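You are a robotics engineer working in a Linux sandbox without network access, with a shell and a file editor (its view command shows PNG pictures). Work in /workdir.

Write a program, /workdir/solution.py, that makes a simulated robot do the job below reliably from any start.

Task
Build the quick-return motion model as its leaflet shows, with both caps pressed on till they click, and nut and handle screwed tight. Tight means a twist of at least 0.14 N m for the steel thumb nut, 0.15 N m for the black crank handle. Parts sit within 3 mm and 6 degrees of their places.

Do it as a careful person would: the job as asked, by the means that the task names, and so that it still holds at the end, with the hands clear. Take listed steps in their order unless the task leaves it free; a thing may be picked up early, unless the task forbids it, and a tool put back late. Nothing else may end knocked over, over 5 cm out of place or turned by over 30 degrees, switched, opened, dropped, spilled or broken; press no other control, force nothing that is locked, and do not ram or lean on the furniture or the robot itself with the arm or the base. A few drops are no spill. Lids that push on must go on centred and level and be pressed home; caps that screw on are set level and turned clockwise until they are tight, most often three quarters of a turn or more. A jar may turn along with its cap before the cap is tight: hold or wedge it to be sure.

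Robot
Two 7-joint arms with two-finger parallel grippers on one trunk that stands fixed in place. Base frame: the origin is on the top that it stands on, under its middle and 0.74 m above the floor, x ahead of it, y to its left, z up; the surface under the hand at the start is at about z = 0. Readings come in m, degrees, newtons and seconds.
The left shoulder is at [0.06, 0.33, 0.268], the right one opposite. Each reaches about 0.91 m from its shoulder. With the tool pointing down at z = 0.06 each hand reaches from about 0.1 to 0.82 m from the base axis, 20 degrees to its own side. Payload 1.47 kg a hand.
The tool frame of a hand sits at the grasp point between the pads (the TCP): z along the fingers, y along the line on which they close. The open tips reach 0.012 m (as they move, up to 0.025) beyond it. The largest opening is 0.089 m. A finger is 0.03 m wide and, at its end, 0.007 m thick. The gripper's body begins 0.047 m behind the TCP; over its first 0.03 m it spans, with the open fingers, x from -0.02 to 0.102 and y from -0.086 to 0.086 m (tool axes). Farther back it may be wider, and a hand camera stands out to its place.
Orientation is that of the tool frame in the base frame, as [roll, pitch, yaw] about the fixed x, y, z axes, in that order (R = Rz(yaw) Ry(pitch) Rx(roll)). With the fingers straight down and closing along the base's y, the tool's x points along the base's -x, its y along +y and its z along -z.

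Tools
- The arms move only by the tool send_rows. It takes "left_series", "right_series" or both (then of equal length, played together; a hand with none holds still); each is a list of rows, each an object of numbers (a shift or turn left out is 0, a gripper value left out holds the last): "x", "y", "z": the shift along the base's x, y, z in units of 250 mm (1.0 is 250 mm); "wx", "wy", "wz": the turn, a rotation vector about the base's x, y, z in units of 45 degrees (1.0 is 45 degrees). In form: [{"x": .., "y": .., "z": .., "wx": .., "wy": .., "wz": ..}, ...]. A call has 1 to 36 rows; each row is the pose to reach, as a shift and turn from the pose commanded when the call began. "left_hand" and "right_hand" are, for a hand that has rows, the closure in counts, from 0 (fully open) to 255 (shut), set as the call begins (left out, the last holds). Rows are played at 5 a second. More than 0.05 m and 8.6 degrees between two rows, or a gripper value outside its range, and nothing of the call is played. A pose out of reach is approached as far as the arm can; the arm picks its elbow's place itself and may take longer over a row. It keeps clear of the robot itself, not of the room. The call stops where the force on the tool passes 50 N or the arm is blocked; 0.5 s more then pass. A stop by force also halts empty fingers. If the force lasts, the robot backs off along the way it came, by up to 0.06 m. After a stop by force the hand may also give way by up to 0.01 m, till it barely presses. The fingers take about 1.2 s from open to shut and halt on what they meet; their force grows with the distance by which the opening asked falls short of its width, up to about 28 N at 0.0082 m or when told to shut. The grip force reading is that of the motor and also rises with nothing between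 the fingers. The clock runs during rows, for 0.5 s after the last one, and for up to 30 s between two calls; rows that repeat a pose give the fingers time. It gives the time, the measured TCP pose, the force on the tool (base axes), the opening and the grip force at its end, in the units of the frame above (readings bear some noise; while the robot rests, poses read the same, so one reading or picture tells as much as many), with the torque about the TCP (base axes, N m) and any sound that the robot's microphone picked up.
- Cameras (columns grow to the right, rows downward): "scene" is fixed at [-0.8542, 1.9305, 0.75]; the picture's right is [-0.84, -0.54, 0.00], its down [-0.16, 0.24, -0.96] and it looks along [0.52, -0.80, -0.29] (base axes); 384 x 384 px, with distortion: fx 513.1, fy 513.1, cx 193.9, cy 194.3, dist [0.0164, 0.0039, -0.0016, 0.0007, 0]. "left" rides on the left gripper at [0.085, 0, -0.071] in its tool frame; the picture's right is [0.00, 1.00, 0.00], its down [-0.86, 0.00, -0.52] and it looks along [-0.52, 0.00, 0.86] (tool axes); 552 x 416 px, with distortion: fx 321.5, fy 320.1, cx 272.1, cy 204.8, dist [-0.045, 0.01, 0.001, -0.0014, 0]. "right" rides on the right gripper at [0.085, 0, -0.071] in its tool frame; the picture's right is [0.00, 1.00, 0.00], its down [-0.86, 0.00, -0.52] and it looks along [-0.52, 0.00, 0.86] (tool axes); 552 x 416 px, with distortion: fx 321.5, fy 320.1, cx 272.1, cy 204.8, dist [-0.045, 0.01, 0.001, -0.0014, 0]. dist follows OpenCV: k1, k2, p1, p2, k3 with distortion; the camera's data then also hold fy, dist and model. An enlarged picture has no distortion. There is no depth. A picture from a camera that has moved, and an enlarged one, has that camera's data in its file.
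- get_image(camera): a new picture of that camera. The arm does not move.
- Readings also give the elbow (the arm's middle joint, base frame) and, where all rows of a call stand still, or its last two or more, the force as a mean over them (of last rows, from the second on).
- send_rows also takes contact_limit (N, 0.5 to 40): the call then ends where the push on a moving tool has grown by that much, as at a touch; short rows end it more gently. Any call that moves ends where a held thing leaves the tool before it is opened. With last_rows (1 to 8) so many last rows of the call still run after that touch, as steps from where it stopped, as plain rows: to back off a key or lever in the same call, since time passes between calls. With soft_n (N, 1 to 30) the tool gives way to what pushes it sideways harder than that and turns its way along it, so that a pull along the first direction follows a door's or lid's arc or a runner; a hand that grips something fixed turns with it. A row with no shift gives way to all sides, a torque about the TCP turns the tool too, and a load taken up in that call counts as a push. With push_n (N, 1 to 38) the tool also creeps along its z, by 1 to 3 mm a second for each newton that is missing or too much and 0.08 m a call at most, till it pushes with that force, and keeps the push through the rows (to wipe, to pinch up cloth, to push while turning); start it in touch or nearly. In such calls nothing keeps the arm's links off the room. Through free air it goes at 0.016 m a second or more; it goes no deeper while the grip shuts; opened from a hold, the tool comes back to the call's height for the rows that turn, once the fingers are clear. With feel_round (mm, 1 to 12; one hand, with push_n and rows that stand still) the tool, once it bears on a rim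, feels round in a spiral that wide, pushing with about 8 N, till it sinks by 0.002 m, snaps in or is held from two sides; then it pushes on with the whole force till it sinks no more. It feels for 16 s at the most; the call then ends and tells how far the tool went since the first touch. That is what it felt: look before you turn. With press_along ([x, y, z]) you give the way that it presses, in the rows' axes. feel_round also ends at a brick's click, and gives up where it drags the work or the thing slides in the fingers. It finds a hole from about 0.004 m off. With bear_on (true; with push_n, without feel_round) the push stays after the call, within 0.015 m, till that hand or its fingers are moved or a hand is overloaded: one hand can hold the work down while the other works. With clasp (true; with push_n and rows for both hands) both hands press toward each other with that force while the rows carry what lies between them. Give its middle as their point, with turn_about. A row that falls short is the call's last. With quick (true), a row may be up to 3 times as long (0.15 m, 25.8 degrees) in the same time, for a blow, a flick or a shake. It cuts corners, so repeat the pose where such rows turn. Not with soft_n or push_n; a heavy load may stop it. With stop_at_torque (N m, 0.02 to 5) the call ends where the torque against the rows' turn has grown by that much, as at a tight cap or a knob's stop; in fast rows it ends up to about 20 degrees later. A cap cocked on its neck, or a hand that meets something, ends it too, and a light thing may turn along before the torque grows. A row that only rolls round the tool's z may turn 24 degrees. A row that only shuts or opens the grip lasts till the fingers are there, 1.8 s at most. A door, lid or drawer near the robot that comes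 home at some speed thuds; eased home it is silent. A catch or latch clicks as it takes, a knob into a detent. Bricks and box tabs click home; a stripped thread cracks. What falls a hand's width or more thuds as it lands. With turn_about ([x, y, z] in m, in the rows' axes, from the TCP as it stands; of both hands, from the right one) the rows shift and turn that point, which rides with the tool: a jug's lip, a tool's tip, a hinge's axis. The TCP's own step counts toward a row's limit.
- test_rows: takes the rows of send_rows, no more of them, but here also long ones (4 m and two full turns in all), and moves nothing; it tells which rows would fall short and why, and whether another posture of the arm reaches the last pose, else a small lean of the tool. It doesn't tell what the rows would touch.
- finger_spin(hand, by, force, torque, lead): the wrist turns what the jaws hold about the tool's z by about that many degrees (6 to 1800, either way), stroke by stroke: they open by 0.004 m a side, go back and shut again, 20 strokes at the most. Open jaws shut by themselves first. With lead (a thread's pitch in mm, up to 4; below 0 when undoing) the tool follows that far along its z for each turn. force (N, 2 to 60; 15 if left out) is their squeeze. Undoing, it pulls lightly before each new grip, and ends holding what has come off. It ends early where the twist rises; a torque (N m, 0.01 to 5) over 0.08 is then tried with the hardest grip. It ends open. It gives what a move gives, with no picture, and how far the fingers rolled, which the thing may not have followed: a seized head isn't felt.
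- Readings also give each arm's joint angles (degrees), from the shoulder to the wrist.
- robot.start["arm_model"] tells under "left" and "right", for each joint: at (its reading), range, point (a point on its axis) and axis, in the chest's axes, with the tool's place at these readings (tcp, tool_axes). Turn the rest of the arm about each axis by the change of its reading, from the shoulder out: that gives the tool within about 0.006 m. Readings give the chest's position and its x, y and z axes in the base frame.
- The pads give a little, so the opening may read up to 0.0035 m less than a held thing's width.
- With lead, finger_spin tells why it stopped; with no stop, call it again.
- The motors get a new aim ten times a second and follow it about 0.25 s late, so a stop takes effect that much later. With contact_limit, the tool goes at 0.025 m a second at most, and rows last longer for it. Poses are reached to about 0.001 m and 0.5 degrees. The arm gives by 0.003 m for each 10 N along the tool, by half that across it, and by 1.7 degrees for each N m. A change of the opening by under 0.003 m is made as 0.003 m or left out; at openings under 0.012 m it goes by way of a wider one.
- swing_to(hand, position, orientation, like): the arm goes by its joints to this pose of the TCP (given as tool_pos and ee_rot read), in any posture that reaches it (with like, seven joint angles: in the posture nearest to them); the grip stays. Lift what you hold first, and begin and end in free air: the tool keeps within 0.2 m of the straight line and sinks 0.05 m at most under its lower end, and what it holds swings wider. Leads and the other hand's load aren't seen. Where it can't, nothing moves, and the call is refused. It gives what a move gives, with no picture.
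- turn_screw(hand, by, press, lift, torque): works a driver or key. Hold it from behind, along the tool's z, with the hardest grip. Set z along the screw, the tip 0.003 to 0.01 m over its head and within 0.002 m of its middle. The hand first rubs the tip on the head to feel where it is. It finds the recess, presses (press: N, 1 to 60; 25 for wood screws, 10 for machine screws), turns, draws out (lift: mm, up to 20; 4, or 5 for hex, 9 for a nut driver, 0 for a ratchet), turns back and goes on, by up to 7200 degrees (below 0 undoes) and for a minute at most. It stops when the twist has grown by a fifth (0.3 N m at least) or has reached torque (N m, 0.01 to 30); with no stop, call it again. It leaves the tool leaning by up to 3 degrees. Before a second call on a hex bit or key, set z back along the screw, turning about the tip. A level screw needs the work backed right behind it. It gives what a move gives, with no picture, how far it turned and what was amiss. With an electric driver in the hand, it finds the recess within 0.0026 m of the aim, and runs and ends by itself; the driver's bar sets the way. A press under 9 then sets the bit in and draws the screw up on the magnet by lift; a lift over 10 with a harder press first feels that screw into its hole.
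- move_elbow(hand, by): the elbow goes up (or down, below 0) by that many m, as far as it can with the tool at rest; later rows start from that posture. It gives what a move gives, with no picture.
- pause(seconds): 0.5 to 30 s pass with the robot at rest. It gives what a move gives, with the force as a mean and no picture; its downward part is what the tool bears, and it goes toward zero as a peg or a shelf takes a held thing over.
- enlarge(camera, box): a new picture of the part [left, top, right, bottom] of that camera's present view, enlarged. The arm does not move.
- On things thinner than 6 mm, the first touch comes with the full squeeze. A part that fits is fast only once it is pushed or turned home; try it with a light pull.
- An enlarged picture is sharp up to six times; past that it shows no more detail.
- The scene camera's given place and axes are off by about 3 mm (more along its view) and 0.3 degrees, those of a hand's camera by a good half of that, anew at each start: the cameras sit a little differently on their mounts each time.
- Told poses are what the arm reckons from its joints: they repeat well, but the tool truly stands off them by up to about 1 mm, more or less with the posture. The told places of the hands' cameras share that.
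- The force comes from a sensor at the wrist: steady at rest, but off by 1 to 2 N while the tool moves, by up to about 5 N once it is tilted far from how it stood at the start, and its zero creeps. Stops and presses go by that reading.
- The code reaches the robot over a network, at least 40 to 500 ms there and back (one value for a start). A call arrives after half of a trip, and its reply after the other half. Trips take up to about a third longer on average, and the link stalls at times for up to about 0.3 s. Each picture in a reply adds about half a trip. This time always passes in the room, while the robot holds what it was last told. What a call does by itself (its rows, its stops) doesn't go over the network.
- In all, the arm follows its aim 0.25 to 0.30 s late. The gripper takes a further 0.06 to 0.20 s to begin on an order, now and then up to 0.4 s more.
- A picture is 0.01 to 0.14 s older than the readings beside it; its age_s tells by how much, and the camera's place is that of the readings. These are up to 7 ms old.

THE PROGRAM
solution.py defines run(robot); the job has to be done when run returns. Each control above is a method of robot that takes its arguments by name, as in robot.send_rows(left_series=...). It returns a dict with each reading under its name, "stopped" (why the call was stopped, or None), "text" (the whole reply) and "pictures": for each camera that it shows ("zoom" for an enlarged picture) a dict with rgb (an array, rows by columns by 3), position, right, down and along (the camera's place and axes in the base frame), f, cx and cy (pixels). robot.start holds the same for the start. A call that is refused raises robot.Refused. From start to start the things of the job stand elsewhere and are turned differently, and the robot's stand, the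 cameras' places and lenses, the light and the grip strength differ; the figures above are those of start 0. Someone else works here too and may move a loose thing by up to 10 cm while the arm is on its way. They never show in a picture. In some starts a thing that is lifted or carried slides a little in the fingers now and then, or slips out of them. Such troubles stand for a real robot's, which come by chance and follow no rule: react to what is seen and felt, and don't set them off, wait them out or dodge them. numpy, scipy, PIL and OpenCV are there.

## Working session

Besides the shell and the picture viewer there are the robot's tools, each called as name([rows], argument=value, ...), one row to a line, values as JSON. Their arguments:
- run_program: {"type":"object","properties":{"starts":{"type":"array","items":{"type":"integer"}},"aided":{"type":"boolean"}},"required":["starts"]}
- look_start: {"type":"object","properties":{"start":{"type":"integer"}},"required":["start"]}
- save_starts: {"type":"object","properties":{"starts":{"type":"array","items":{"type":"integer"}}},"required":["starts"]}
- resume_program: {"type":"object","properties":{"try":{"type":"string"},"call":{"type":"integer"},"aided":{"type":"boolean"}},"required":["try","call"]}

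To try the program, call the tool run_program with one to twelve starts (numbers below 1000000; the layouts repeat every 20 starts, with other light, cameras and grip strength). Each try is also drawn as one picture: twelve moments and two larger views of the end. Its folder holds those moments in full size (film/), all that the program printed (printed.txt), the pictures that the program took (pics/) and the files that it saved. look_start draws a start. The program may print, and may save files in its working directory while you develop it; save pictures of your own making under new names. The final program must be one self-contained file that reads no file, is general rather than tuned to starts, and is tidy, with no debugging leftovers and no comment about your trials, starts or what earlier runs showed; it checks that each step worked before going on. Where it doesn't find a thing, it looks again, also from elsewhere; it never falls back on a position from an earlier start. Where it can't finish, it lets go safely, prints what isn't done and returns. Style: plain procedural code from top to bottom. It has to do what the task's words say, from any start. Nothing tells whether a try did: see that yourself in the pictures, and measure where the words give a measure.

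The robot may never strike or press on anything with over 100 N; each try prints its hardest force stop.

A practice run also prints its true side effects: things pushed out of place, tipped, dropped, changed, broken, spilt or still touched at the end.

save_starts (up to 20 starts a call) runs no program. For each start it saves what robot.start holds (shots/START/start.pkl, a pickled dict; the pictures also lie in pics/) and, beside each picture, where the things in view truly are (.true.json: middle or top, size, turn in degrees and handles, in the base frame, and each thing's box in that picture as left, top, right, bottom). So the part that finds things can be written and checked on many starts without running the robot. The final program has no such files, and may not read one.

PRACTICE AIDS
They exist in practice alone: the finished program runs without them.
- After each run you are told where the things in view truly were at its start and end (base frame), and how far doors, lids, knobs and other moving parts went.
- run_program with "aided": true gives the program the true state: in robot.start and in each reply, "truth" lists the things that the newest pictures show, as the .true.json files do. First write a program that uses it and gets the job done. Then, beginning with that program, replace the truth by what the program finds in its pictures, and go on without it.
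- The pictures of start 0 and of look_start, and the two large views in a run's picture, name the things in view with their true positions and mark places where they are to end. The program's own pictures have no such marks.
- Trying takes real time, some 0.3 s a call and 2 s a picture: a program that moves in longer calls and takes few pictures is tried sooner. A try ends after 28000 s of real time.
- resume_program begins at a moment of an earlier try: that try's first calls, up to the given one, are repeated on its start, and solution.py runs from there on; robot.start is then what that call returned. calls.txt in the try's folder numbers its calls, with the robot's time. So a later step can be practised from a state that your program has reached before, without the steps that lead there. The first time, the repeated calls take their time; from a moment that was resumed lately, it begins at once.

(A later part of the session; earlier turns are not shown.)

```bash
cd /workdir && cat src/40_arm.py src/45_travel.py src/50_look.py
```

```text
# ---------------------------------------------------------------- the arms and the room

OPEN = 88.9
LENS = np.array([85.0, 0.0, -70.5])
SIGHT = unit([-0.517, 0.0, 0.856])
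CORNERS = np.array(list(itertools.product((False, True), repeat=3)))


def pointing_down(yaw, lean=0.0):
    """Tool axes with the camera on the side given by yaw; a positive lean turns the camera's view downward."""
    return turn(Z, yaw) @ turn(Y, -lean) @ np.diag([1.0, -1.0, -1.0])


def finger_tip(width):
    """How far the finger tips reach beyond the tool point at this opening."""
    return np.sqrt(55.0 ** 2 - (width / 2 - 9) ** 2) - 29.5


@functools.cache
def hand_boxes(width):
    """The hand as boxes (low corner, high corner) in the tool's frame; the first two are the pads."""
    tip, gap = finger_tip(width), width / 2
    finger = [[(-15.5, gap, tip - 40), (15.5, gap + 7, tip)],
              [(-8, gap + 7, tip - 42), (8, gap + 14, tip - 9)],
              [(-14, gap, tip - 55), (14, gap + 22, tip - 39)],
              [(-7, 30, -88), (7, 62 + 0.3 * width, tip - 52)]]
    boxes = [np.sort(np.array(box, float) * (1, side, 1), axis=0) for box in finger for side in (1, -1)]
    return np.array(boxes + [[(-25, -52, -80), (25, 52, -46)], [(-38, -52, -175), (38, 52, -80)],
                             [(-56, -17, -119), (-28, 17, -81)], [(76, -13, -99), (112, 13, -63)],
                             [(30, -6, -124), (80, 6, -86)]])


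def box_corners(boxes):
    return np.where(CORNERS, boxes[..., 1:, :], boxes[..., :1, :])


def box_gaps(boxes, points):
    """The distance from each point to the nearest box; negative inside one."""
    beyond = np.maximum(boxes[:, None, 0] - points, points - boxes[:, None, 1])
    return (np.linalg.norm(np.maximum(beyond, 0), axis=2) + np.minimum(beyond.max(2), 0)).min(0)


def new_hand(name, start):
    chain, chest = start["arm_model"][name], np.array(start["chest position"]) * 1000
    return Record(name=name, zero=np.array(chain["at"]), limits=np.array(chain["range"]), axes=unit(chain["axis"]),
                  points=np.array(chain["point"]) * 1000 + chest, outward=1 if name == "left" else -1,
                  home=pose(np.array(chain["tcp"]) * 1000 + chest,
                            Rotation.from_matrix(np.transpose(chain["tool_axes"])).as_matrix()),
                  focal=start["pictures"][name]["f"],
                  centre=(start["pictures"][name]["cx"], start["pictures"][name]["cy"]), load=None, tint=np.ones(3),
                  calibrated=False,
                  mount=pose(LENS, np.c_[Y, np.cross(SIGHT, Y), SIGHT]))


def other_hand(cell, hand):
    return cell.hands[hand is cell.hands[0]]


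def take_readings(cell, reply):
    for hand in cell.hands:
        hand.tool = pose(np.array(reply[hand.name + "_tool_pos"]) * 1000,
                         Rotation.from_euler("xyz", reply[hand.name + "_ee_rot"], degrees=True).as_matrix())
        hand.joints = np.array(reply[hand.name + "_joint angles"])
        hand.width = reply[hand.name + "_gripper_width"] * 1000
        hand.force = np.array(reply[hand.name + "_contact_force"])
        hand.moment = np.array(reply[hand.name + "_moment"])
    return reply


def arm_chain(hand, joints):
    """The tool's pose, and a point on and the direction of each joint's axis."""
    links = np.tile(np.eye(4), (7, 1, 1))
    links[:, :3, :3] = turn(hand.axes, joints - hand.zero)
    links[:, :3, 3] = hand.points - np.einsum("kij,kj->ki", links[:, :3, :3], hand.points)
    links = np.array(list(itertools.accumulate(links, np.matmul)))
    return (links[-1] @ hand.home, np.einsum("kij,kj->ki", links[:, :3, :3], hand.points) + links[:, :3, 3],
            np.einsum("kij,kj->ki", links[:, :3, :3], hand.axes))


def posture(hand, goal, twist=0.0, near=None, slack=6.0):
    """Joint angles that reach the goal with the upper arm twisted as given, slack within their limits, or None."""
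    if near is None:
        bearing = -hand.outward * heading(place(goal, (0, 0, -247)) - hand.points[0])
        roll = bearing + hand.outward * heading(goal[:3, 0] - goal[:3, 2] * goal[2, 0])
        near = np.array([bearing - 0.8 * twist, 0, twist, 110, 0, 70, roll])
    joints, moving = np.array(near, float), [0, 1, 3, 4, 5, 6]
    for _ in range(16):
        tool, points, axes = arm_chain(hand, joints)
        miss = np.append(goal[:3, 3] - tool[:3, 3], 300 * cv2.Rodrigues(goal[:3, :3] @ tool[:3, :3].T)[0])
        if np.linalg.norm(miss) < 0.3:
            joints = (joints + 180) % 360 - 180
            room = np.minimum(joints - hand.limits[:, 0], hand.limits[:, 1] - joints)
            return joints if room.min() > slack else None
        effect = np.vstack([np.einsum("kij,kj->ik", cross_matrix(axes), tool[:3, 3] - points), 300 * axes.T])[:, moving]
        step = np.degrees(np.linalg.solve(effect.T @ effect + 60 * np.eye(6), effect.T @ miss))
        joints[moving] += step / max(1, np.abs(step).max() / 25)
    return None


def arm_balls(hand, joints):
    """Centres and radii of balls that fill the arm from the shoulder to the gripper, and the tool's pose."""
    tool, points, _ = arm_chain(hand, joints)
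    spine = np.array([points[1], points[2], points[3], points[4], points[6], place(tool, (0, 0, -110))])
    centres, index, _ = spread(spine[:-1], spine[1:], 40)
    return centres, np.array([85.0, 80.0, 80.0, 60.0, 52.0])[index], tool


def hand_points(hand, tool, width):
    """Corners of the hand and points of what it holds."""
    points = box_corners(hand_boxes(round(width))).reshape(-1, 3)
    if hand.load is not None:
        points = np.vstack([points, place(hand.in_hand, hand.load.kind.cloud[::25])])
    return place(tool, points)


def room_gap(cell, hand, joints, width):
    """How far the arm stays from the table, the walls, the shelf, the mast, the leaflet and the other arm's base."""
    centres, radii, tool = arm_balls(hand, joints)
    extras = hand_points(hand, tool, width)
    points, sizes = np.vstack([centres, extras]), np.r_[radii, np.zeros(len(extras))]
    fixtures = np.array([[(735, -2e3, -9), (2e3, 2e3, 2e3)], [(-2e3, -2e3, -9), (2e3, cell.wall, 2e3)],
                         [(490, -2e3, 640), (2e3, 2e3, 2e3)], [(-110, -50, -9), (55, 50, 85)],
                         [(-110, -30, 85), (75, 30, 130)], [(-220, -25, 130), (10, 25, 900)]])
    leaflet = np.array([[(0, -cell.leaflet_reach, 0), (150, cell.leaflet_reach, 300)]])
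    gaps = np.minimum(box_gaps(fixtures, points),
                      box_gaps(leaflet, place(inverse(cell.leaflet @ pose(axes=turn(Y, LEAFLET_LEAN))), points)))
    feet = np.array([arm.points[0] * (1, 1, 0) + (0, 0, z) for arm in cell.hands for z in range(20, 280, 40)])
    own = np.linalg.norm(points[len(centres) - 4:, None] - feet, axis=2).min(1) - 52 - sizes[len(centres) - 4:]
    shoulder = np.linalg.norm(points - other_hand(cell, hand).points[0], axis=1) - 120
    return min((np.minimum(gaps, shoulder) - sizes).min(), own.min(), (centres[:, 2] - radii).min() - 20)


def arms_gap(hand, joints, other, other_joints):
    """How far the two arms, and what they hold, stay from each other."""
    balls = []
    for arm, angles in ((hand, joints), (other, other_joints)):
        centres, radii, tool = arm_balls(arm, angles)
        extras = hand_points(arm, tool, arm.width)[::3]
        balls.append((np.vstack([centres, extras]), np.r_[radii, np.full(len(extras), 12.0)]))
    (mine, my_radii), (theirs, their_radii) = balls
    return (np.linalg.norm(mine[:, None] - theirs, axis=2) - my_radii[:, None] - their_radii).min()


def reach(cell, hand, goal, width, margin=6.0, spare=0.0):
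    """Joint angles for the goal that keep the margin from the room and let the wrist turn by spare, or None."""
    if np.linalg.norm(place(goal, (0, 0, -247)) - hand.points[0]) > 720:
        return None
    close = np.linalg.norm(goal[:3, 3] - hand.tool[:3, 3]) < 160 and turn_size(goal[:3, :3] @ hand.tool[:3, :3].T) < 25
    for twist in [None] * int(close) + [0, 35, -35, 70, -70]:
        joints = posture(hand, goal, near=hand.joints) if twist is None else posture(hand, goal, twist)
        if joints is not None and abs(joints[6]) < 171 - spare and room_gap(cell, hand, joints, width) > margin:
            return joints
    return None


def rows_along(poses, origin):
    """Poses as rows of send_rows: shifts and turns from the origin."""
    rows = []
    for frame in poses:
        shift = (frame[:3, 3] - origin[:3, 3]) / 250
        rotation = Rotation.from_matrix(frame[:3, :3] @ origin[:3, :3].T).as_rotvec(degrees=True) / 45
        rows.append(dict(zip(("x", "y", "z", "wx", "wy", "wz"), map(float, np.r_[shift, rotation]))))
    return rows


def between(first, last, share):
    rotation = Rotation.from_matrix(last[:3, :3] @ first[:3, :3].T).as_rotvec()
    return pose(first[:3, 3] + share * (last[:3, 3] - first[:3, 3]),
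                Rotation.from_rotvec(share * rotation).as_matrix() @ first[:3, :3])


def move(cell, hand, goal, step=30.0, width=None, rest=0, **options):
    """Moves the tool in a straight line, step mm a row; the fingers go to the width as it starts."""
    origin = hand.tool
    count = max(np.linalg.norm(goal[:3, 3] - origin[:3, 3]) / step, turn_size(goal[:3, :3] @ origin[:3, :3].T) / min(step, 7))
    count = int(np.clip(np.ceil(count), 1, 36 - rest))
    rows = rows_along([between(origin, goal, (i + 1) / count) for i in range(count)] + [goal] * rest, origin)
    if width is not None:
        options[hand.name + "_hand"] = int(np.clip(round(255 * (1 - width / OPEN)), 0, 255))
    return take_readings(cell, cell.robot.send_rows(**{hand.name + "_series": rows}, **options))


def set_fingers(cell, hand, width):
    return move(cell, hand, hand.tool, width=width)


def swing(cell, hand, goal, joints):
    angles = Rotation.from_matrix(goal[:3, :3]).as_euler("xyz", degrees=True)
    return take_readings(cell, cell.robot.swing_to(hand=hand.name, position=(goal[:3, 3] / 1000).tolist(),
                                                   orientation=angles.tolist(), like=joints.tolist()))
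# ---------------------------------------------------------------- getting about

CRUISE = 110.0
PARKING = ((400, 340, 320), (350, 500, 320), (220, 620, 320), (330, 340, 440), (60, 700, 330), (470, 400, 420))


def standing(cell):
    """The things whose place is known and that no hand holds."""
    return [thing for thing in cell.things if thing.pose is not None and all(thing is not h.load for h in cell.hands)]


def surroundings(things, near=None):
    """What a hand must not touch, all or near a point: points on the things, and the boards as slabs."""
    points = np.vstack([np.zeros((0, 3))] + [place(thing.pose, thing.kind.cloud) for thing in things])
    return Record(points=points if near is None else points[np.linalg.norm(points - near, axis=1) < 190],
                  slabs=[(inverse(thing.pose), thing.kind.slab[None]) for thing in things if thing.kind.slab is not None])


def boxes_gap(around, frame, boxes):
    """How far boxes in the frame stay from the table and the surroundings; 10 stands for more."""
    corners = place(frame, box_corners(boxes).reshape(-1, 3))
    gap = min([10.0, corners[:, 2].min()] + [box_gaps(slab, place(back, corners)).min() for back, slab in around.slabs])
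    points = place(inverse(frame), around.points[around.points[:, 2] > corners[:, 2].min() - gap])
    for group in (boxes[:6], boxes[6:]):
        if gap > 0 and len(group):
            near = points[((points > group[:, 0].min(0) - gap) & (points < group[:, 1].max(0) + gap)).all(1)]
            gap = min(gap, box_gaps(group, near).min(initial=gap))
    return gap


def hand_gap(around, tool, width, margin=0.0):
    """How far the hand stays from the surroundings when it is grown sideways by the margin."""
    return boxes_gap(around, tool, hand_boxes(round(width)) + np.array([[-margin, -margin, 0], [margin, margin, 0]]))


def is_free(around, hand, tool, margin):
    """Whether the hand and what it holds keep the margin from the surroundings."""
    if hand.load is not None:
        frame, kind = tool @ hand.in_hand, hand.load.kind
        lowest = place(frame, kind.cloud[::10])[:, 2].min()
        points = place(inverse(frame), around.points[around.points[:, 2] > lowest - margin])
        if lowest < BOARD_TOP + margin or inside(kind.model.bodies, points, 2.9).any():
            return False
    return hand_gap(around, tool, hand.width) > margin


def steps_between(first, last):
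    count = 2 + int(np.abs((last - first) * (1, 1, 1, 1, 0.5, 0.5, 0.5)).max() / 3)
    return np.linspace(first, last, count + 1)[1:]


def way_is_clear(cell, hand, around, first, last):
    """Whether the arm can go by its joints from one posture to the other."""
    margin = min(4.0, room_gap(cell, hand, first, hand.width) - 1)
    for joints in steps_between(first, last):
        tool = arm_chain(hand, joints)[0]
        if room_gap(cell, hand, joints, hand.width) < margin or \
                (hand_points(hand, tool, hand.width)[:, 2].min() < 80 and not is_free(around, hand, tool, 3)):
            return False
    return True


def raised(hand, tool, level):
    return shifted(tool, Z * max(0.0, level - hand_points(hand, tool, hand.width)[:, 2].min()))


def routes(cell, hand, goal, joints):
    """Clear ways to the goal, the most direct first, as lists of (tool pose, joint angles)."""
    around = surroundings(standing(cell))
    middle = (hand.tool[:3, 3] + goal[:3, 3]) / 2
    stations = [pose((x, y, z), pointing_down(yaw)) for x, y, z in ((370, middle[1], 260), (380, 260 * hand.outward, 380))
                for yaw in (0, 70, -70)]
    for vias in [[]] + [via for level in (CRUISE, 200) for via in ([raised(hand, hand.tool, level)],
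                        [raised(hand, goal, level)], [raised(hand, hand.tool, level), raised(hand, goal, level)])] + \
            [[raised(hand, hand.tool, 160), station, raised(hand, goal, 160)] for station in stations]:
        way = [(via, reach(cell, hand, via, hand.width)) for via in vias] + [(goal, joints)]
        postures = [hand.joints] + [angles for _, angles in way]
        if all(angles is not None for angles in postures) and \
                all(way_is_clear(cell, hand, around, a, b) for a, b in zip(postures, postures[1:])):
            yield way


def postures_along(hand, way):
    stops = [hand.joints] + [joints for _, joints in way]
    return [joints for a, b in zip(stops, stops[1:]) for joints in steps_between(a, b)[::-2]]


def make_room(cell, hand, postures):
    """Parks the other arm if it is in the way of these postures; tells whether they are free."""
    other = other_hand(cell, hand)

    def gap(other_joints):
        return min(arms_gap(hand, joints, other, other_joints) for joints in postures)

    if gap(other.joints) > 25:
        return True
    goals = [pose((x, y * other.outward, z), pointing_down(heading((x - 60, (y - 330) * other.outward))))
             for x, y, z in PARKING]
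    stops = [(goal, reach(cell, other, goal, other.width, margin=20)) for goal in goals]
    stops = [(min(gap(joints), 70), goal, joints) for goal, joints in stops if joints is not None]
    for room, goal, joints in sorted(stops, key=lambda stop: -stop[0]):
        for way in routes(cell, other, goal, joints) if room > 25 else ():
            if min(arms_gap(other, angles, hand, hand.joints) for angles in postures_along(other, way)) > \
                    min(15, arms_gap(other, other.joints, hand, hand.joints) - 3) and follow(cell, other, way):
                return True
    return False


def follow(cell, hand, way):
    for goal, joints in way:
        try:
            if swing(cell, hand, goal, joints)["stopped"]:
                return False
        except cell.robot.Refused:
            return False
    return np.linalg.norm(hand.tool[:3, 3] - way[-1][0][:3, 3]) < 5


def travel(cell, hand, goal, joints=None):
    """Takes the tool to the goal through free air; tells whether it got there."""
    joints = reach(cell, hand, goal, hand.width) if joints is None else joints
    if joints is not None:
        for way in routes(cell, hand, goal, joints):
            began = hand.joints
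            if make_room(cell, hand, postures_along(hand, way)) and follow(cell, hand, way):
                return True
            if np.abs(hand.joints - began).max() > 1:
                break
    return False




# ---------------------------------------------------------------- taking pictures

PICTURE = np.array([552.0, 416.0])
FINGER_FRAME = pose(axes=np.c_[X, -Z, Y])


def camera_of(hand, tool):
    """The pose of the hand's camera when the tool has the given pose."""
    return tool @ hand.mount


@functools.cache
def finger_model(width):
    """The ends of the fingers, with their outline only, in the frame FINGER_FRAME of the tool."""
    bodies, tip = [], finger_tip(width)
    for side in (1, -1):
        for breadth, short, radius, inner, outer in ((29.4, 1.45, 2.8, 0, 1.93), (32, 0.3, 4, 1.93, 6.83)):
            low, high = sorted(side * (width / 2 + depth) for depth in (inner, outer))
            bodies.append(solid(rectangle(breadth, 40, radius), [(0, low), (0, high)], "black", (0, 20 + short - tip)))
    model = shape(bodies, 1.0)
    model.length[model.edge[:, 1] > 24 - tip] = 0
    model.crease[:] = False
    return model


def blank_out(view, points, grow):
    """Marks the outline of a convex thing as not showing the scene."""
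    pixels, depth = project(view, points)
    if (depth > 20).sum() > 2:
        hull = cv2.convexHull(np.clip(pixels[depth > 20], -2e4, 2e4).astype(np.int32))
        cv2.fillConvexPoly(view.free, hull, 0)
        cv2.polylines(view.free, [hull], True, 0, int(2 * grow * view.focal / np.median(depth[depth > 20])) + 1)


def blank_out_robot(cell, hand, view):
    """Marks what the arms, the hands and the mast hide."""
    ring = np.c_[arc((0, 0), 1, 0, 330, 12), np.zeros(12)]
    for box in hand_boxes(round(hand.width))[:8]:
        blank_out(view, place(hand.tool, box_corners(box)), 1.0)
    if hand.load is not None:
        for body in hand.load.kind.model.bodies:
            rings = [np.c_[body.at + body.corners + grow * body.mitre, np.full(len(body.corners), z)]
                     for grow, z in body.profile]
            blank_out(view, place(hand.tool @ hand.in_hand, np.vstack(rings)), 1.5)
    for arm in cell.hands:
        foot = arm.points[0] * (1, 1, 0)
        blank_out(view, np.vstack([foot + 64 * ring] + [foot + 55 * ring + z * Z for z in range(10, 280, 30)]), 1)
    other = other_hand(cell, hand)
    for box in hand_boxes(round(other.width)):
        blank_out(view, place(other.tool, box_corners(box)), 4)
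    blank_out(view, box_corners(np.array([(-110, -52, 0), (70, 52, 130)], float)), 1)


def enlargement(cell, hand, low, high):
    picture = cell.robot.enlarge(camera=hand.name, box=[*map(float, low), *map(float, high)])["pictures"]["zoom"]
    return make_view(picture["rgb"], camera_of(hand, hand.tool), picture["f"], (picture["cx"], picture["cy"]))


def whole_view(hand, tool):
    return make_view(np.zeros((416, 552), np.uint8), camera_of(hand, tool), hand.focal, hand.centre)


def joined(tiles):
    """Enlargements of one camera's view as one picture, with their exposures matched."""
    first, extent = tiles[0], np.round(tiles[0].centre - tiles[-1].centre).astype(int) + tiles[0].rgb.shape[1::-1]
    total, weight = np.zeros((*extent[::-1], 3), np.float32), np.zeros(extent[::-1], np.float32)
    for tile in tiles:
        ratio = first.focal / tile.focal
        shift = np.c_[ratio * np.eye(2), first.centre - ratio * tile.centre]
        fade = cv2.distanceTransform(np.pad(np.ones(tile.rgb.shape[:2], np.uint8), 1), cv2.DIST_L1, 3)[1:-1, 1:-1]
        rgb = cv2.warpAffine(tile.rgb.astype(np.float32), shift, extent.tolist(), flags=cv2.INTER_CUBIC,
                             borderMode=cv2.BORDER_REPLICATE)
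        fade = cv2.warpAffine(np.minimum(fade, 20), shift, extent.tolist())
        both = (fade > 2) & (weight > 2)
        if both.any():
            rgb *= np.median(total[both][:, 1] / weight[both] / (rgb[both][:, 1] + 0.5))
        total += rgb * fade[..., None]
        weight += fade
    rgb = total / np.maximum(weight, 1e-3)[..., None]
    return make_view(rgb * 128 / np.median(rgb[..., 1]), first.camera, first.focal, first.centre, np.uint8(weight > 0))


def photograph(cell, hand, points, margin, detail):
    """A picture of the points and a margin round them, with at least so many pixels to the millimetre."""
    pixels, depth = project(whole_view(hand, hand.tool), points)
    rim = margin * hand.focal / depth[:, None]
    low, high = np.clip((pixels - rim).min(0), 0, PICTURE - 20), np.clip((pixels + rim).max(0), 20, PICTURE)
    share = np.clip(min(((high - low) / PICTURE).max(), hand.focal / depth.mean() / detail), 1 / 6, 1)
    size, lap = PICTURE * share, 24 * share
    counts = np.maximum(np.ceil((high - low - lap) / (size - lap) - 0.12), 1).astype(int)
    span = np.minimum(counts * (size - lap) + lap, PICTURE)
    low = np.clip((low + high - span) / 2, 0, PICTURE - span)
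    spots = [np.linspace(first, first + extent, count) for first, extent, count in zip(low, span - size, counts)]
    view = joined([enlargement(cell, hand, corner, corner + size) for corner in np.array(list(itertools.product(*spots)))])
    view.rgb, view.distance = np.float16(view.rgb / hand.tint), depth.mean()
    view.free = cv2.erode(view.free, np.ones((7, 7)), borderValue=0)
    return view


def look(cell, hand, points, margin, detail):
    """A picture of points on the table."""
    view = photograph(cell, hand, points, margin, detail)
    blank_out_robot(cell, hand, view)
    return view


def calibrate(hand, view):
    """Learns from a picture of the table and the open fingers how the camera sits and what tint it has."""
    fingers, nominal = finger_model(OPEN), hand.mount
    own = make_view(view.rgb, nominal, view.focal, view.centre, view.free)
    seen = refine(fingers, FINGER_FRAME, [own], (6, 4, 2, 1), prior=belief(FINGER_FRAME, (5, 5, 5), (0.1, 0.1, 0.1)))
    seen = refine(fingers, seen, [own], (0.5, 0.3, 0.2), prior=belief(FINGER_FRAME, (3, 3, 3), (0.5, 0.5, 0.5)))
    hand.mount = FINGER_FRAME @ inverse(seen) @ nominal
    colours = view.rgb[:len(view.rgb) * 3 // 5:8, ::8].reshape(-1, 3).astype(float) + 5
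    warmth = colours[:, 0] / colours[:, 2]
    grey = colours[(warmth > np.percentile(warmth, 55)) & (warmth < np.percentile(warmth, 90))]
    hand.tint = np.median(grey / grey[:, 1:2], axis=0) / (1.02, 1.0, 0.97)
    view.rgb, view.camera, hand.calibrated = np.float16(view.rgb / hand.tint), camera_of(hand, hand.tool), True
```

```bash
cd /workdir && cat src/55_stock.py src/60_grasp.py
```

```text
# ---------------------------------------------------------------- knowing where things are

PARTS = (WHEEL, ARM, RAM, DOUBLE_ARROW, CURVED_ARROW, PIN, BLOCK, RAIL, RAIL, LINK, HANDLE, CAP, CAP, NUT)
SURE = 0.33


def new_cell(robot):
    cell = Record(robot=robot, hands=[new_hand(name, robot.start) for name in ("left", "right")], wall=-450.0,
                  leaflet=pose((515, 0, 0)), leaflet_reach=700.0, middle=0.0,
                  board=Record(kind=BOARD, pose=None, placed=False),
                  things=[Record(kind=kind, pose=None, placed=False) for kind in PARTS])
    cell.things.append(cell.board)
    take_readings(cell, robot.start)
    centres, radii, _ = arm_balls(cell.hands[1], cell.hands[1].joints)
    cell.wall = min(cell.wall, (centres[:, 1] - radii).min() - 12)
    return cell


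def middle_of(thing):
    return place(thing.pose, thing.kind.model.centre)


def holder_of(cell, thing):
    return next((hand for hand in cell.hands if hand.load is thing), None)


def viewpoint(target, yaw, slant, distance, aim=8.0):
    """The tool's pose for seeing the target from the side given by yaw, aim degrees above the picture's middle."""
    axes = pointing_down(yaw, 31 - aim - slant)
    return pose(target + distance * turn(Z, yaw) @ turn(Y, slant) @ Z - axes @ LENS, axes)


def overview(cell, hand, x, y, yaw=0.0):
    """A list with a picture of the table round a point, or an empty one if the hand can't get there."""
    if not travel(cell, hand, viewpoint(np.array([x, y, 0]), yaw, 0, 420, 0)):
        return []
    view = photograph(cell, hand, place(pose((x, y, 0), turn(Z, yaw)), [(-230, -200, 0), (210, 200, 0)]), 0, 2.2)
    if not hand.calibrated:
        calibrate(hand, view)
    blank_out_robot(cell, hand, view)
    return [view]


def overviews(cell, spots):
    views = []
    for x, y, yaw in spots:
        for hand in sorted(cell.hands, key=lambda hand: -y * hand.outward):
            picture = overview(cell, hand, x, y, yaw)
            views += picture
            if picture:
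                break
    return views


def on_table(cell, points):
    """Which points lie where a loose part can be: not under the leaflet, the walls or the robot's feet."""
    local = place(inverse(cell.leaflet), points)
    feet = np.min([np.linalg.norm((points - hand.points[0])[:, :2], axis=1) for hand in cell.hands], axis=0)
    return (((local[:, 0] < -7) | (np.abs(local[:, 1]) > cell.leaflet_reach)) & (points[:, 0] > -100) & (feet > 62)
            & (points[:, 0] < 725) & (points[:, 1] > cell.wall) & (points[:, 1] < cell.middle + 750))


def move_board(cell, frame):
    """Takes a new pose for the motion board; what has been put on it goes along."""
    for thing in cell.things:
        if thing.placed:
            thing.pose = frame @ inverse(cell.board.pose) @ thing.pose
    cell.board.pose = frame


def find_board(cell, views):
    found = candidates([], BOARD, views, lambda points: (points[:, 0] > 120) & (points[:, 0] < 560), 3)
    if found and found[0].fit.score > 0.25:
        move_board(cell, found[0].pose)
    return bool(found) and found[0].fit.score > 0.25


def take_stock(cell):
    """Looks over the table and finds the boards, the leaflet and, roughly, the parts."""
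    views = []
    for x, yaw, offsets in ((380, 0, (-330, 330, -110, 110)), (320, 25, (-220, 220, 0))):
        views += overviews(cell, [(x, y, yaw) for y in offsets])
        if find_board(cell, views):
            break
    else:
        return False
    cell.middle = cell.board.pose[1, 3]
    cell.wall = cell.middle - 630
    views += overviews(cell, [(380, y, 0) for y in cell.middle + np.array([-400, 400]) if abs(y) > 430]
                       + [(290, cell.middle + y, 0) for y in (-430, 430, -190, 190)])
    explain(views, cell.board)
    for side in (-1, 1):
        found = candidates([], TRAY, views, lambda points: (points[:, 0] > 200) & (points[:, 0] < 500)
                           & ((points[:, 1] - cell.middle) * side > 170), 4)
        if found and found[0].fit.score > 0.25:
            for thing in [found[0]] + fittings_of(found[0], views):
                cell.things.append(thing)
                explain(views, thing)
    cell.leaflet, cell.leaflet_reach = find_leaflet(views, cell.middle), LEAFLET_WIDTH / 2 + 25

    def region(points):
        return (on_table(cell, points) & (points[:, 0] > 120) & (points[:, 0] < 590)
                & (np.abs(points[:, 1] - cell.middle) < 600) & (floor_under(standing(cell), points) < BOARD_TOP))

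    for least in (0.45, 0.38):
        for kind, parts in itertools.groupby([thing for thing in cell.things if thing.pose is None], lambda thing: thing.kind):
            for thing, lead in zip(parts, leads(cell, kind, views, region)):
                if min(lead.fit.score, support(kind.model, lead.pose, views).score) > least:
                    thing.pose = lead.pose
                    explain(views, thing)
    for thing in cell.things:
        if thing.pose is None and not follow_leads(cell, thing, views, region):
            locate(cell, thing)
    return True


def leads(cell, kind, views, region):
    """The likeliest poses of such a thing, each at another place."""
    found = []
    for lead in candidates(standing(cell), kind, views, region, 8):
        if lead.fit.score > 0.12 and all(np.linalg.norm(middle_of(lead) - middle_of(other)) > 12 for other in found):
            found.append(lead)
    return found


def in_sight(thing, views):
    points = place(thing.pose, thing.kind.cloud[::20])
    return [view for view in views if sample(view.free, project(view, points)[0]).mean() > 0.1]


def account_for_others(cell, sought, views):
    """Fits the other known things to the views, and takes those that are borne out off the search."""
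    for thing in standing(cell):
        near = in_sight(thing, views) if thing is not sought else []
        if near and not thing.kind.fixed and not thing.placed:
            frame = refine(thing.kind.model, thing.pose, near, (3, 1.5, 0.7), prior=belief(thing.pose, (3, 3, 2), (3, 3, 5)))
            if support(thing.kind.model, frame, near).score < SURE:
                continue
            thing.pose = frame
        if near:
            explain(near, thing)


def share_in_view(hand, tool, points):
    """The share of the points that the camera sees past the fingers and the held part."""
    points = place(inverse(tool), points)
    pixels = project(whole_view(hand, np.eye(4)), points)[0]
    rays = (points + np.linspace(0, 0.7, 20)[:, None, None] * (hand.mount[:3, 3] - points)).reshape(-1, 3)
    gaps = box_gaps(hand_boxes(round(hand.width))[:8], rays)
    if hand.load is not None:
        gaps = np.minimum(gaps, box_gaps(hand.load.kind.model.bounds[None], place(inverse(hand.in_hand), rays)))
    return ((gaps.reshape(20, -1).min(0) > 2) & (pixels > 8).all(1) & (pixels < PICTURE - 8).all(1)).mean()


def two_views(cell, options, points, margin, detail):
    """Pictures of the points from two sides, taken from the best of the options: rows of (merit, hand, tool pose)."""
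    centre, views = points.mean(0), []
    around = surroundings(standing(cell), centre)
    while options and len(views) < 2:
        _, hand, stop = options.pop(int(np.argmax([option[0] for option in options])))
        joints = reach(cell, hand, stop, hand.width) if is_free(around, hand, shifted(stop, -6 * Z), 4) else None
        if joints is not None and travel(cell, hand, stop, joints):
            views.append(look(cell, hand, points, margin, detail))
            spreads = [angle_between(camera_of(other, tool)[:3, 3] - centre, views[-1].camera[:3, 3] - centre)
                       for _, other, tool in options]
            options = [(merit + min(spread, 30) / 40 - 0.3 * (other is not hand), other, tool)
                       for spread, (merit, other, tool) in zip(spreads, options) if spread > 12]
    return views


def close_views(cell, points, margin, detail):
    """Pictures of the points from above and from a slant."""
    centre, options = (points.min(0) + points.max(0)) / 2, []
    for hand, yaw, slant, distance in itertools.product(cell.hands, range(-150, 151, 30), (2, 18, 34), (210, 280)):
        away = centre - hand.points[0]
        if np.linalg.norm(away) < 850:
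            for aim in (8, 24):
                stop = viewpoint(centre, heading(away) + yaw, slant, distance, aim)
                options.append((2 * share_in_view(hand, stop, points[::1 + len(points) // 16]) - (hand.load is not None)
                                - abs(yaw) / 400 - slant / 200 - distance / 300 - aim / 100 - np.linalg.norm(away) / 1000,
                                hand, stop))
    return two_views(cell, options, points, margin, detail)


def inspect(cell, thing):
    """Looks closely at the place where the part is thought to be; tells whether it is there."""
    kind, centre = thing.kind, middle_of(thing)
    views = close_views(cell, place(thing.pose, kind.cloud[::10]), 32, 3.5)
    if not views:
        return False
    account_for_others(cell, thing, views)
    found = candidates(standing(cell), kind, views, lambda points: np.linalg.norm((points - centre)[:, :2], axis=1) < 30, 6)
    best = max(found + [fitted(standing(cell), kind, thing.pose, views[0], views, 20)], key=lambda lead: lead.fit.score)
    if best.fit.score > SURE:
        thing.pose = best_twin(kind, best.pose, views)
    return best.fit.score > SURE


def follow_leads(cell, thing, views, region):
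    """Inspects the places where the views suggest that the part is; tells whether it was at one of them."""
    for lead in leads(cell, thing.kind, views, region)[:4]:
        thing.pose = lead.pose
        if inspect(cell, thing):
            explain(views, thing)
            return True
    thing.pose = None
    return False


def locate(cell, thing):
    """Measures where a loose part is; looks ever more widely if it isn't where it was last seen."""
    last = thing.pose
    if last is not None and inspect(cell, thing):
        return True
    x, y = (380, cell.middle) if last is None else place(last, thing.kind.model.centre)[:2]
    for spots in ([(np.clip(x + 30, 270, 480), y, 0)],
                  [(380, cell.middle + y, 0) for y in (-400, -140, 140, 400)],
                  [(x, cell.middle + y, yaw) for x, yaw in ((290, 30), (500, -30)) for y in (-420, -210, 0, 250, 520)]):
        views, thing.pose = overviews(cell, spots), None
        account_for_others(cell, thing, views)
        if follow_leads(cell, thing, views, functools.partial(on_table, cell)):
            return True
    return False


# ---------------------------------------------------------------- choosing grasps

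HOVER, RELEASE = 45.0, 6.0
OPENINGS = ((18, 3.0, 0.0), (11, 1.5, 0.5), (7, 0.3, 1.3))


def tilt_of(frame):
    """How far a thing leans from upright."""
    return angle_between(frame[:3, 2], Z)


def lean_of(tool):
    """How far the tool leans from pointing down."""
    return 180 - tilt_of(tool)


def grasps_of(kind):
    """Ways to hold such a thing: the tool's poses in its frame, the widths between the pads and the costs."""
    if kind.grasps is None:
        offsets = np.array(list(itertools.product((0, -5, 5, -9, 9), [0], (0.5, 1.5, 2.5, 3.5, 4.5, 6, 8, 11, 14))))
        frames, widths, costs = [], [], []
        for face, side, pitch in itertools.product(kind.grips, (0, 180), range(0, 360, 15)):
            axes = pointing_down(side, pitch)
            spots = (face.spots @ axes)[None] + offsets[:, None] * (1, 1, -1)
            cover = (ramp(np.abs(spots[..., 0]), 15.7, 13.7) * ramp(spots[..., 2], -0.7, -2.7)).mean(1)
            for offset, share in zip(offsets[cover > 0.25], cover[cover > 0.25]):
                frames.append(face.frame @ pose(axes @ (-offset[0], 0, offset[2] - finger_tip(face.width)), axes))
                widths.append(face.width)
                costs.append(face.cost + 2 * (1 - share) + abs(offset[0]) / 15 + abs(offset[2] - 7) / 30)
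        kind.grasps = np.array(frames), np.array(widths), np.array(costs)
    return kind.grasps


def reach_checker(cell):
    """A test of whether a hand can take a pose, which remembers its answers for poses that are nearly the same."""
    known = {}

    def can_reach(hand, tool, width, spare=0.0):
        key = (hand.name, spare, *np.round(tool[:3, 3] / 25), *np.round(tool[:3, :2].ravel() * 8))
        if key not in known:
            known[key] = all(reach(cell, hand, tool @ pose((0, 0, -back)), width, spare=spare) is not None
                             for back in (0, HOVER))
        return known[key]

    return can_reach


def wrist_cost(hand, tool):
    """How awkward the tool's direction is for the arm."""
    outward = unit((tool[:3, 3] - hand.points[0]) * (1, 1, 0))
    far = np.linalg.norm(place(tool, (0, 0, -247)) - hand.points[0])
    return angle_between(tool[:3, 0] * (1, 1, 0), outward) / 250 + lean_of(tool) / 40 + max(far - 480, 0) / 300


def seating(hand, kind, in_hand, width, seat, around, can_reach):
    """The best way to bring a part that is held like this to its seat, or None.

    It tells how the part is turned (alike) and how far above the seat the fingers have to let go (short).
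    """
    tools = [seat.pose @ alike @ inverse(in_hand) for alike in kind.alike]
    best = None
    for cost, number in sorted((wrist_cost(hand, tool), i) for i, tool in enumerate(tools) if lean_of(tool) < seat.lean):
        if best is not None and best.cost < cost + 0.2:
            break
        short = bisect.bisect(range(seat.short + 1), False,
                              key=lambda rise: hand_gap(around, shifted(tools[number], rise * Z), width + RELEASE, 0.3) > 0.7)
        if short <= seat.short and (best is None or cost + 0.2 * short < best.cost) and \
                can_reach(hand, tools[number], width + RELEASE, seat.spare):
            best = Record(cost=cost + 0.2 * short, alike=kind.alike[number], short=short)
    return best


def free_spot(cell, thing):
    """The point on the table or a parts board, near the motion board, that has the most room for the thing."""
    others = [other for other in standing(cell) if other is not thing]
    points = np.array(list(itertools.product(range(230, 461, 10), cell.middle + np.arange(-430, 431, 10), [0])), float)
    points[:, 2] = floor_under(others, points)
    clutter = np.vstack([surroundings(others).points, place(cell.leaflet, np.linspace(-240, 240, 50)[:, None] * Y)])
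    room = cKDTree(clutter[:, :2]).query(points[:, :2])[0] - (thing.kind.model.radius - 15)
    merit = np.minimum(room, 60) - np.abs(points[:, 1] - cell.middle) / 25 - np.abs(points[:, 0] - 370) / 15
    return points[np.argmax(merit - 1000 * (points[:, 2] > TRAY_TOP))]


def laying(hand, kind, in_hand, width, tilt, spot, around, can_reach):
    """The best way to put a part that is held like this down on the spot so that it comes to rest at the tilt."""
    outward, ways = unit((spot - hand.points[0]) * (1, 1, 0)), []
    for lean in range(-45, 66, 5):
        axes = pointing_down(0, lean) @ in_hand[:3, :3]
        off = abs(angle_between(axes[:, 2], Z) - tilt)
        if off < 26:
            tool = pose(-pointing_down(0, lean) @ place(in_hand, kind.model.centre), pointing_down(0, lean))
            part = place(tool @ in_hand, kind.cloud)[:, 2].min()
            fingers = place(tool, box_corners(hand_boxes(round(width))))[..., 2].min() + 1.6 * abs(np.sin(np.radians(2 * lean)))
            fall = max(0.0, part - fingers + 1)
            for yaw in heading(outward) + np.arange(-150, 151, 30) if fall < 6 else ():
                turned = pose(spot + Z * (fall - part), turn(Z, yaw)) @ tool
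                awkward = angle_between((turned @ in_hand)[:3, 2], -outward) / 120 if tilt else 0
                ways.append(Record(cost=off / 20 + fall / 3 + awkward + wrist_cost(hand, turned), tool=turned))
    return next((way for way in sorted(ways, key=lambda way: way.cost)[:25]
                 if hand_gap(around, shifted(way.tool, 4 * Z), width + 12, 2) > 1.5 and can_reach(hand, way.tool, width + 12)),
                None)


def opening_for(thing, frame, width, around, tier):
    """Whether the hand can come in and close on the thing with the opening and the margin of the tier."""
    extra, margin, _ = OPENINGS[tier]
    own, tool = place(inverse(frame), thing.kind.cloud), thing.pose @ frame
    return (hand_gap(around, tool, width) > 1.2
            and all(hand_gap(around, tool @ pose((0, 0, -back)), width + extra, margin) > 1.2 for back in (0, 15, 35))
            and box_gaps(hand_boxes(round(width + 2)), own).min() > 0.2)


def choose_grasp(cell, thing, usable, purpose, can_reach):
    """The cheapest grasp among the usable ones; purpose(hand, in_hand, width) gives what comes of it, or None."""
    frames, widths, costs = grasps_of(thing.kind)
    tools = thing.pose @ frames
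    numbers = np.flatnonzero(usable & (tools[:, 2, 2] < -0.35) & (np.abs(tools[:, 2, 1]) < 0.72))
    around = surroundings([other for other in standing(cell) if other is not thing], middle_of(thing))
    options = sorted((costs[i] + wrist_cost(hand, tools[i]), i, side) for i in numbers
                     for side, hand in enumerate(cell.hands)
                     if hand.load is None and np.linalg.norm(tools[i, :3, 3] - hand.points[0]) < 820)
    best, least, sequels = None, 0.0, {}
    for cost, i, side in options:
        if best is not None and cost + least > best.cost - 0.1:
            break
        hand, in_hand = cell.hands[side], inverse(frames[i])
        key = (side, *np.round(in_hand[:3, 0 if thing.kind.spins else 2:].ravel(), 2))
        if sequels.get(key, True) is None or not opening_for(thing, frames[i], widths[i], around, len(OPENINGS) - 1):
            continue
        extra, _, penalty = next(OPENINGS[tier] for tier in range(len(OPENINGS))
                                 if opening_for(thing, frames[i], widths[i], around, tier))
        if (best is None or cost + penalty + least < best.cost) and can_reach(hand, tools[i], widths[i] + extra):
            sequel = sequels[key] = sequels.get(key) or purpose(hand, in_hand, widths[i])
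            if sequel is not None and (best is None or cost + penalty + sequel.cost < best.cost):
                least = 0.5 * sequel.cost
                best = Record(cost=cost + penalty + sequel.cost, hand=hand, frame=frames[i], width=widths[i],
                              opening=widths[i] + extra)
    return best


def next_rest(kind, frame):
    """The tilt at which to put a part down that can't go to its seat as it lies."""
    tilt = min(tilt_of(frame), 180 - tilt_of(frame)) if kind.flips else tilt_of(frame)
    return 90 if tilt > 125 or (kind is PIN and tilt > 45) else 0


def plan_pick(cell, thing, seat):
    """A grasp that lets the part go to its seat, or else one that lets it be put down in a better way."""
    kind, can_reach = thing.kind, reach_checker(cell)
    others = [other for other in standing(cell) if other is not thing]
    frames = grasps_of(kind)[0]
    upright = np.abs(frames[:, 2, 2]) if kind.flips else -frames[:, 2, 2]
    around = surroundings(others, seat.pose[:3, 3])
    plan = choose_grasp(cell, thing, upright > np.cos(np.radians(seat.lean)),
                        lambda hand, in_hand, width: seating(hand, kind, in_hand, width, seat, around, can_reach), can_reach)
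    if plan is None:
        spot, tilt = free_spot(cell, thing), next_rest(kind, thing.pose)
        around = surroundings(others, spot)
        pitch = np.degrees(np.arccos(np.clip(upright, -1, 1)))
        plan = choose_grasp(cell, thing, np.abs(pitch - tilt) < 91,
                            lambda hand, in_hand, width: laying(hand, kind, in_hand, width, tilt, spot, around, can_reach),
                            can_reach)
    return plan
```

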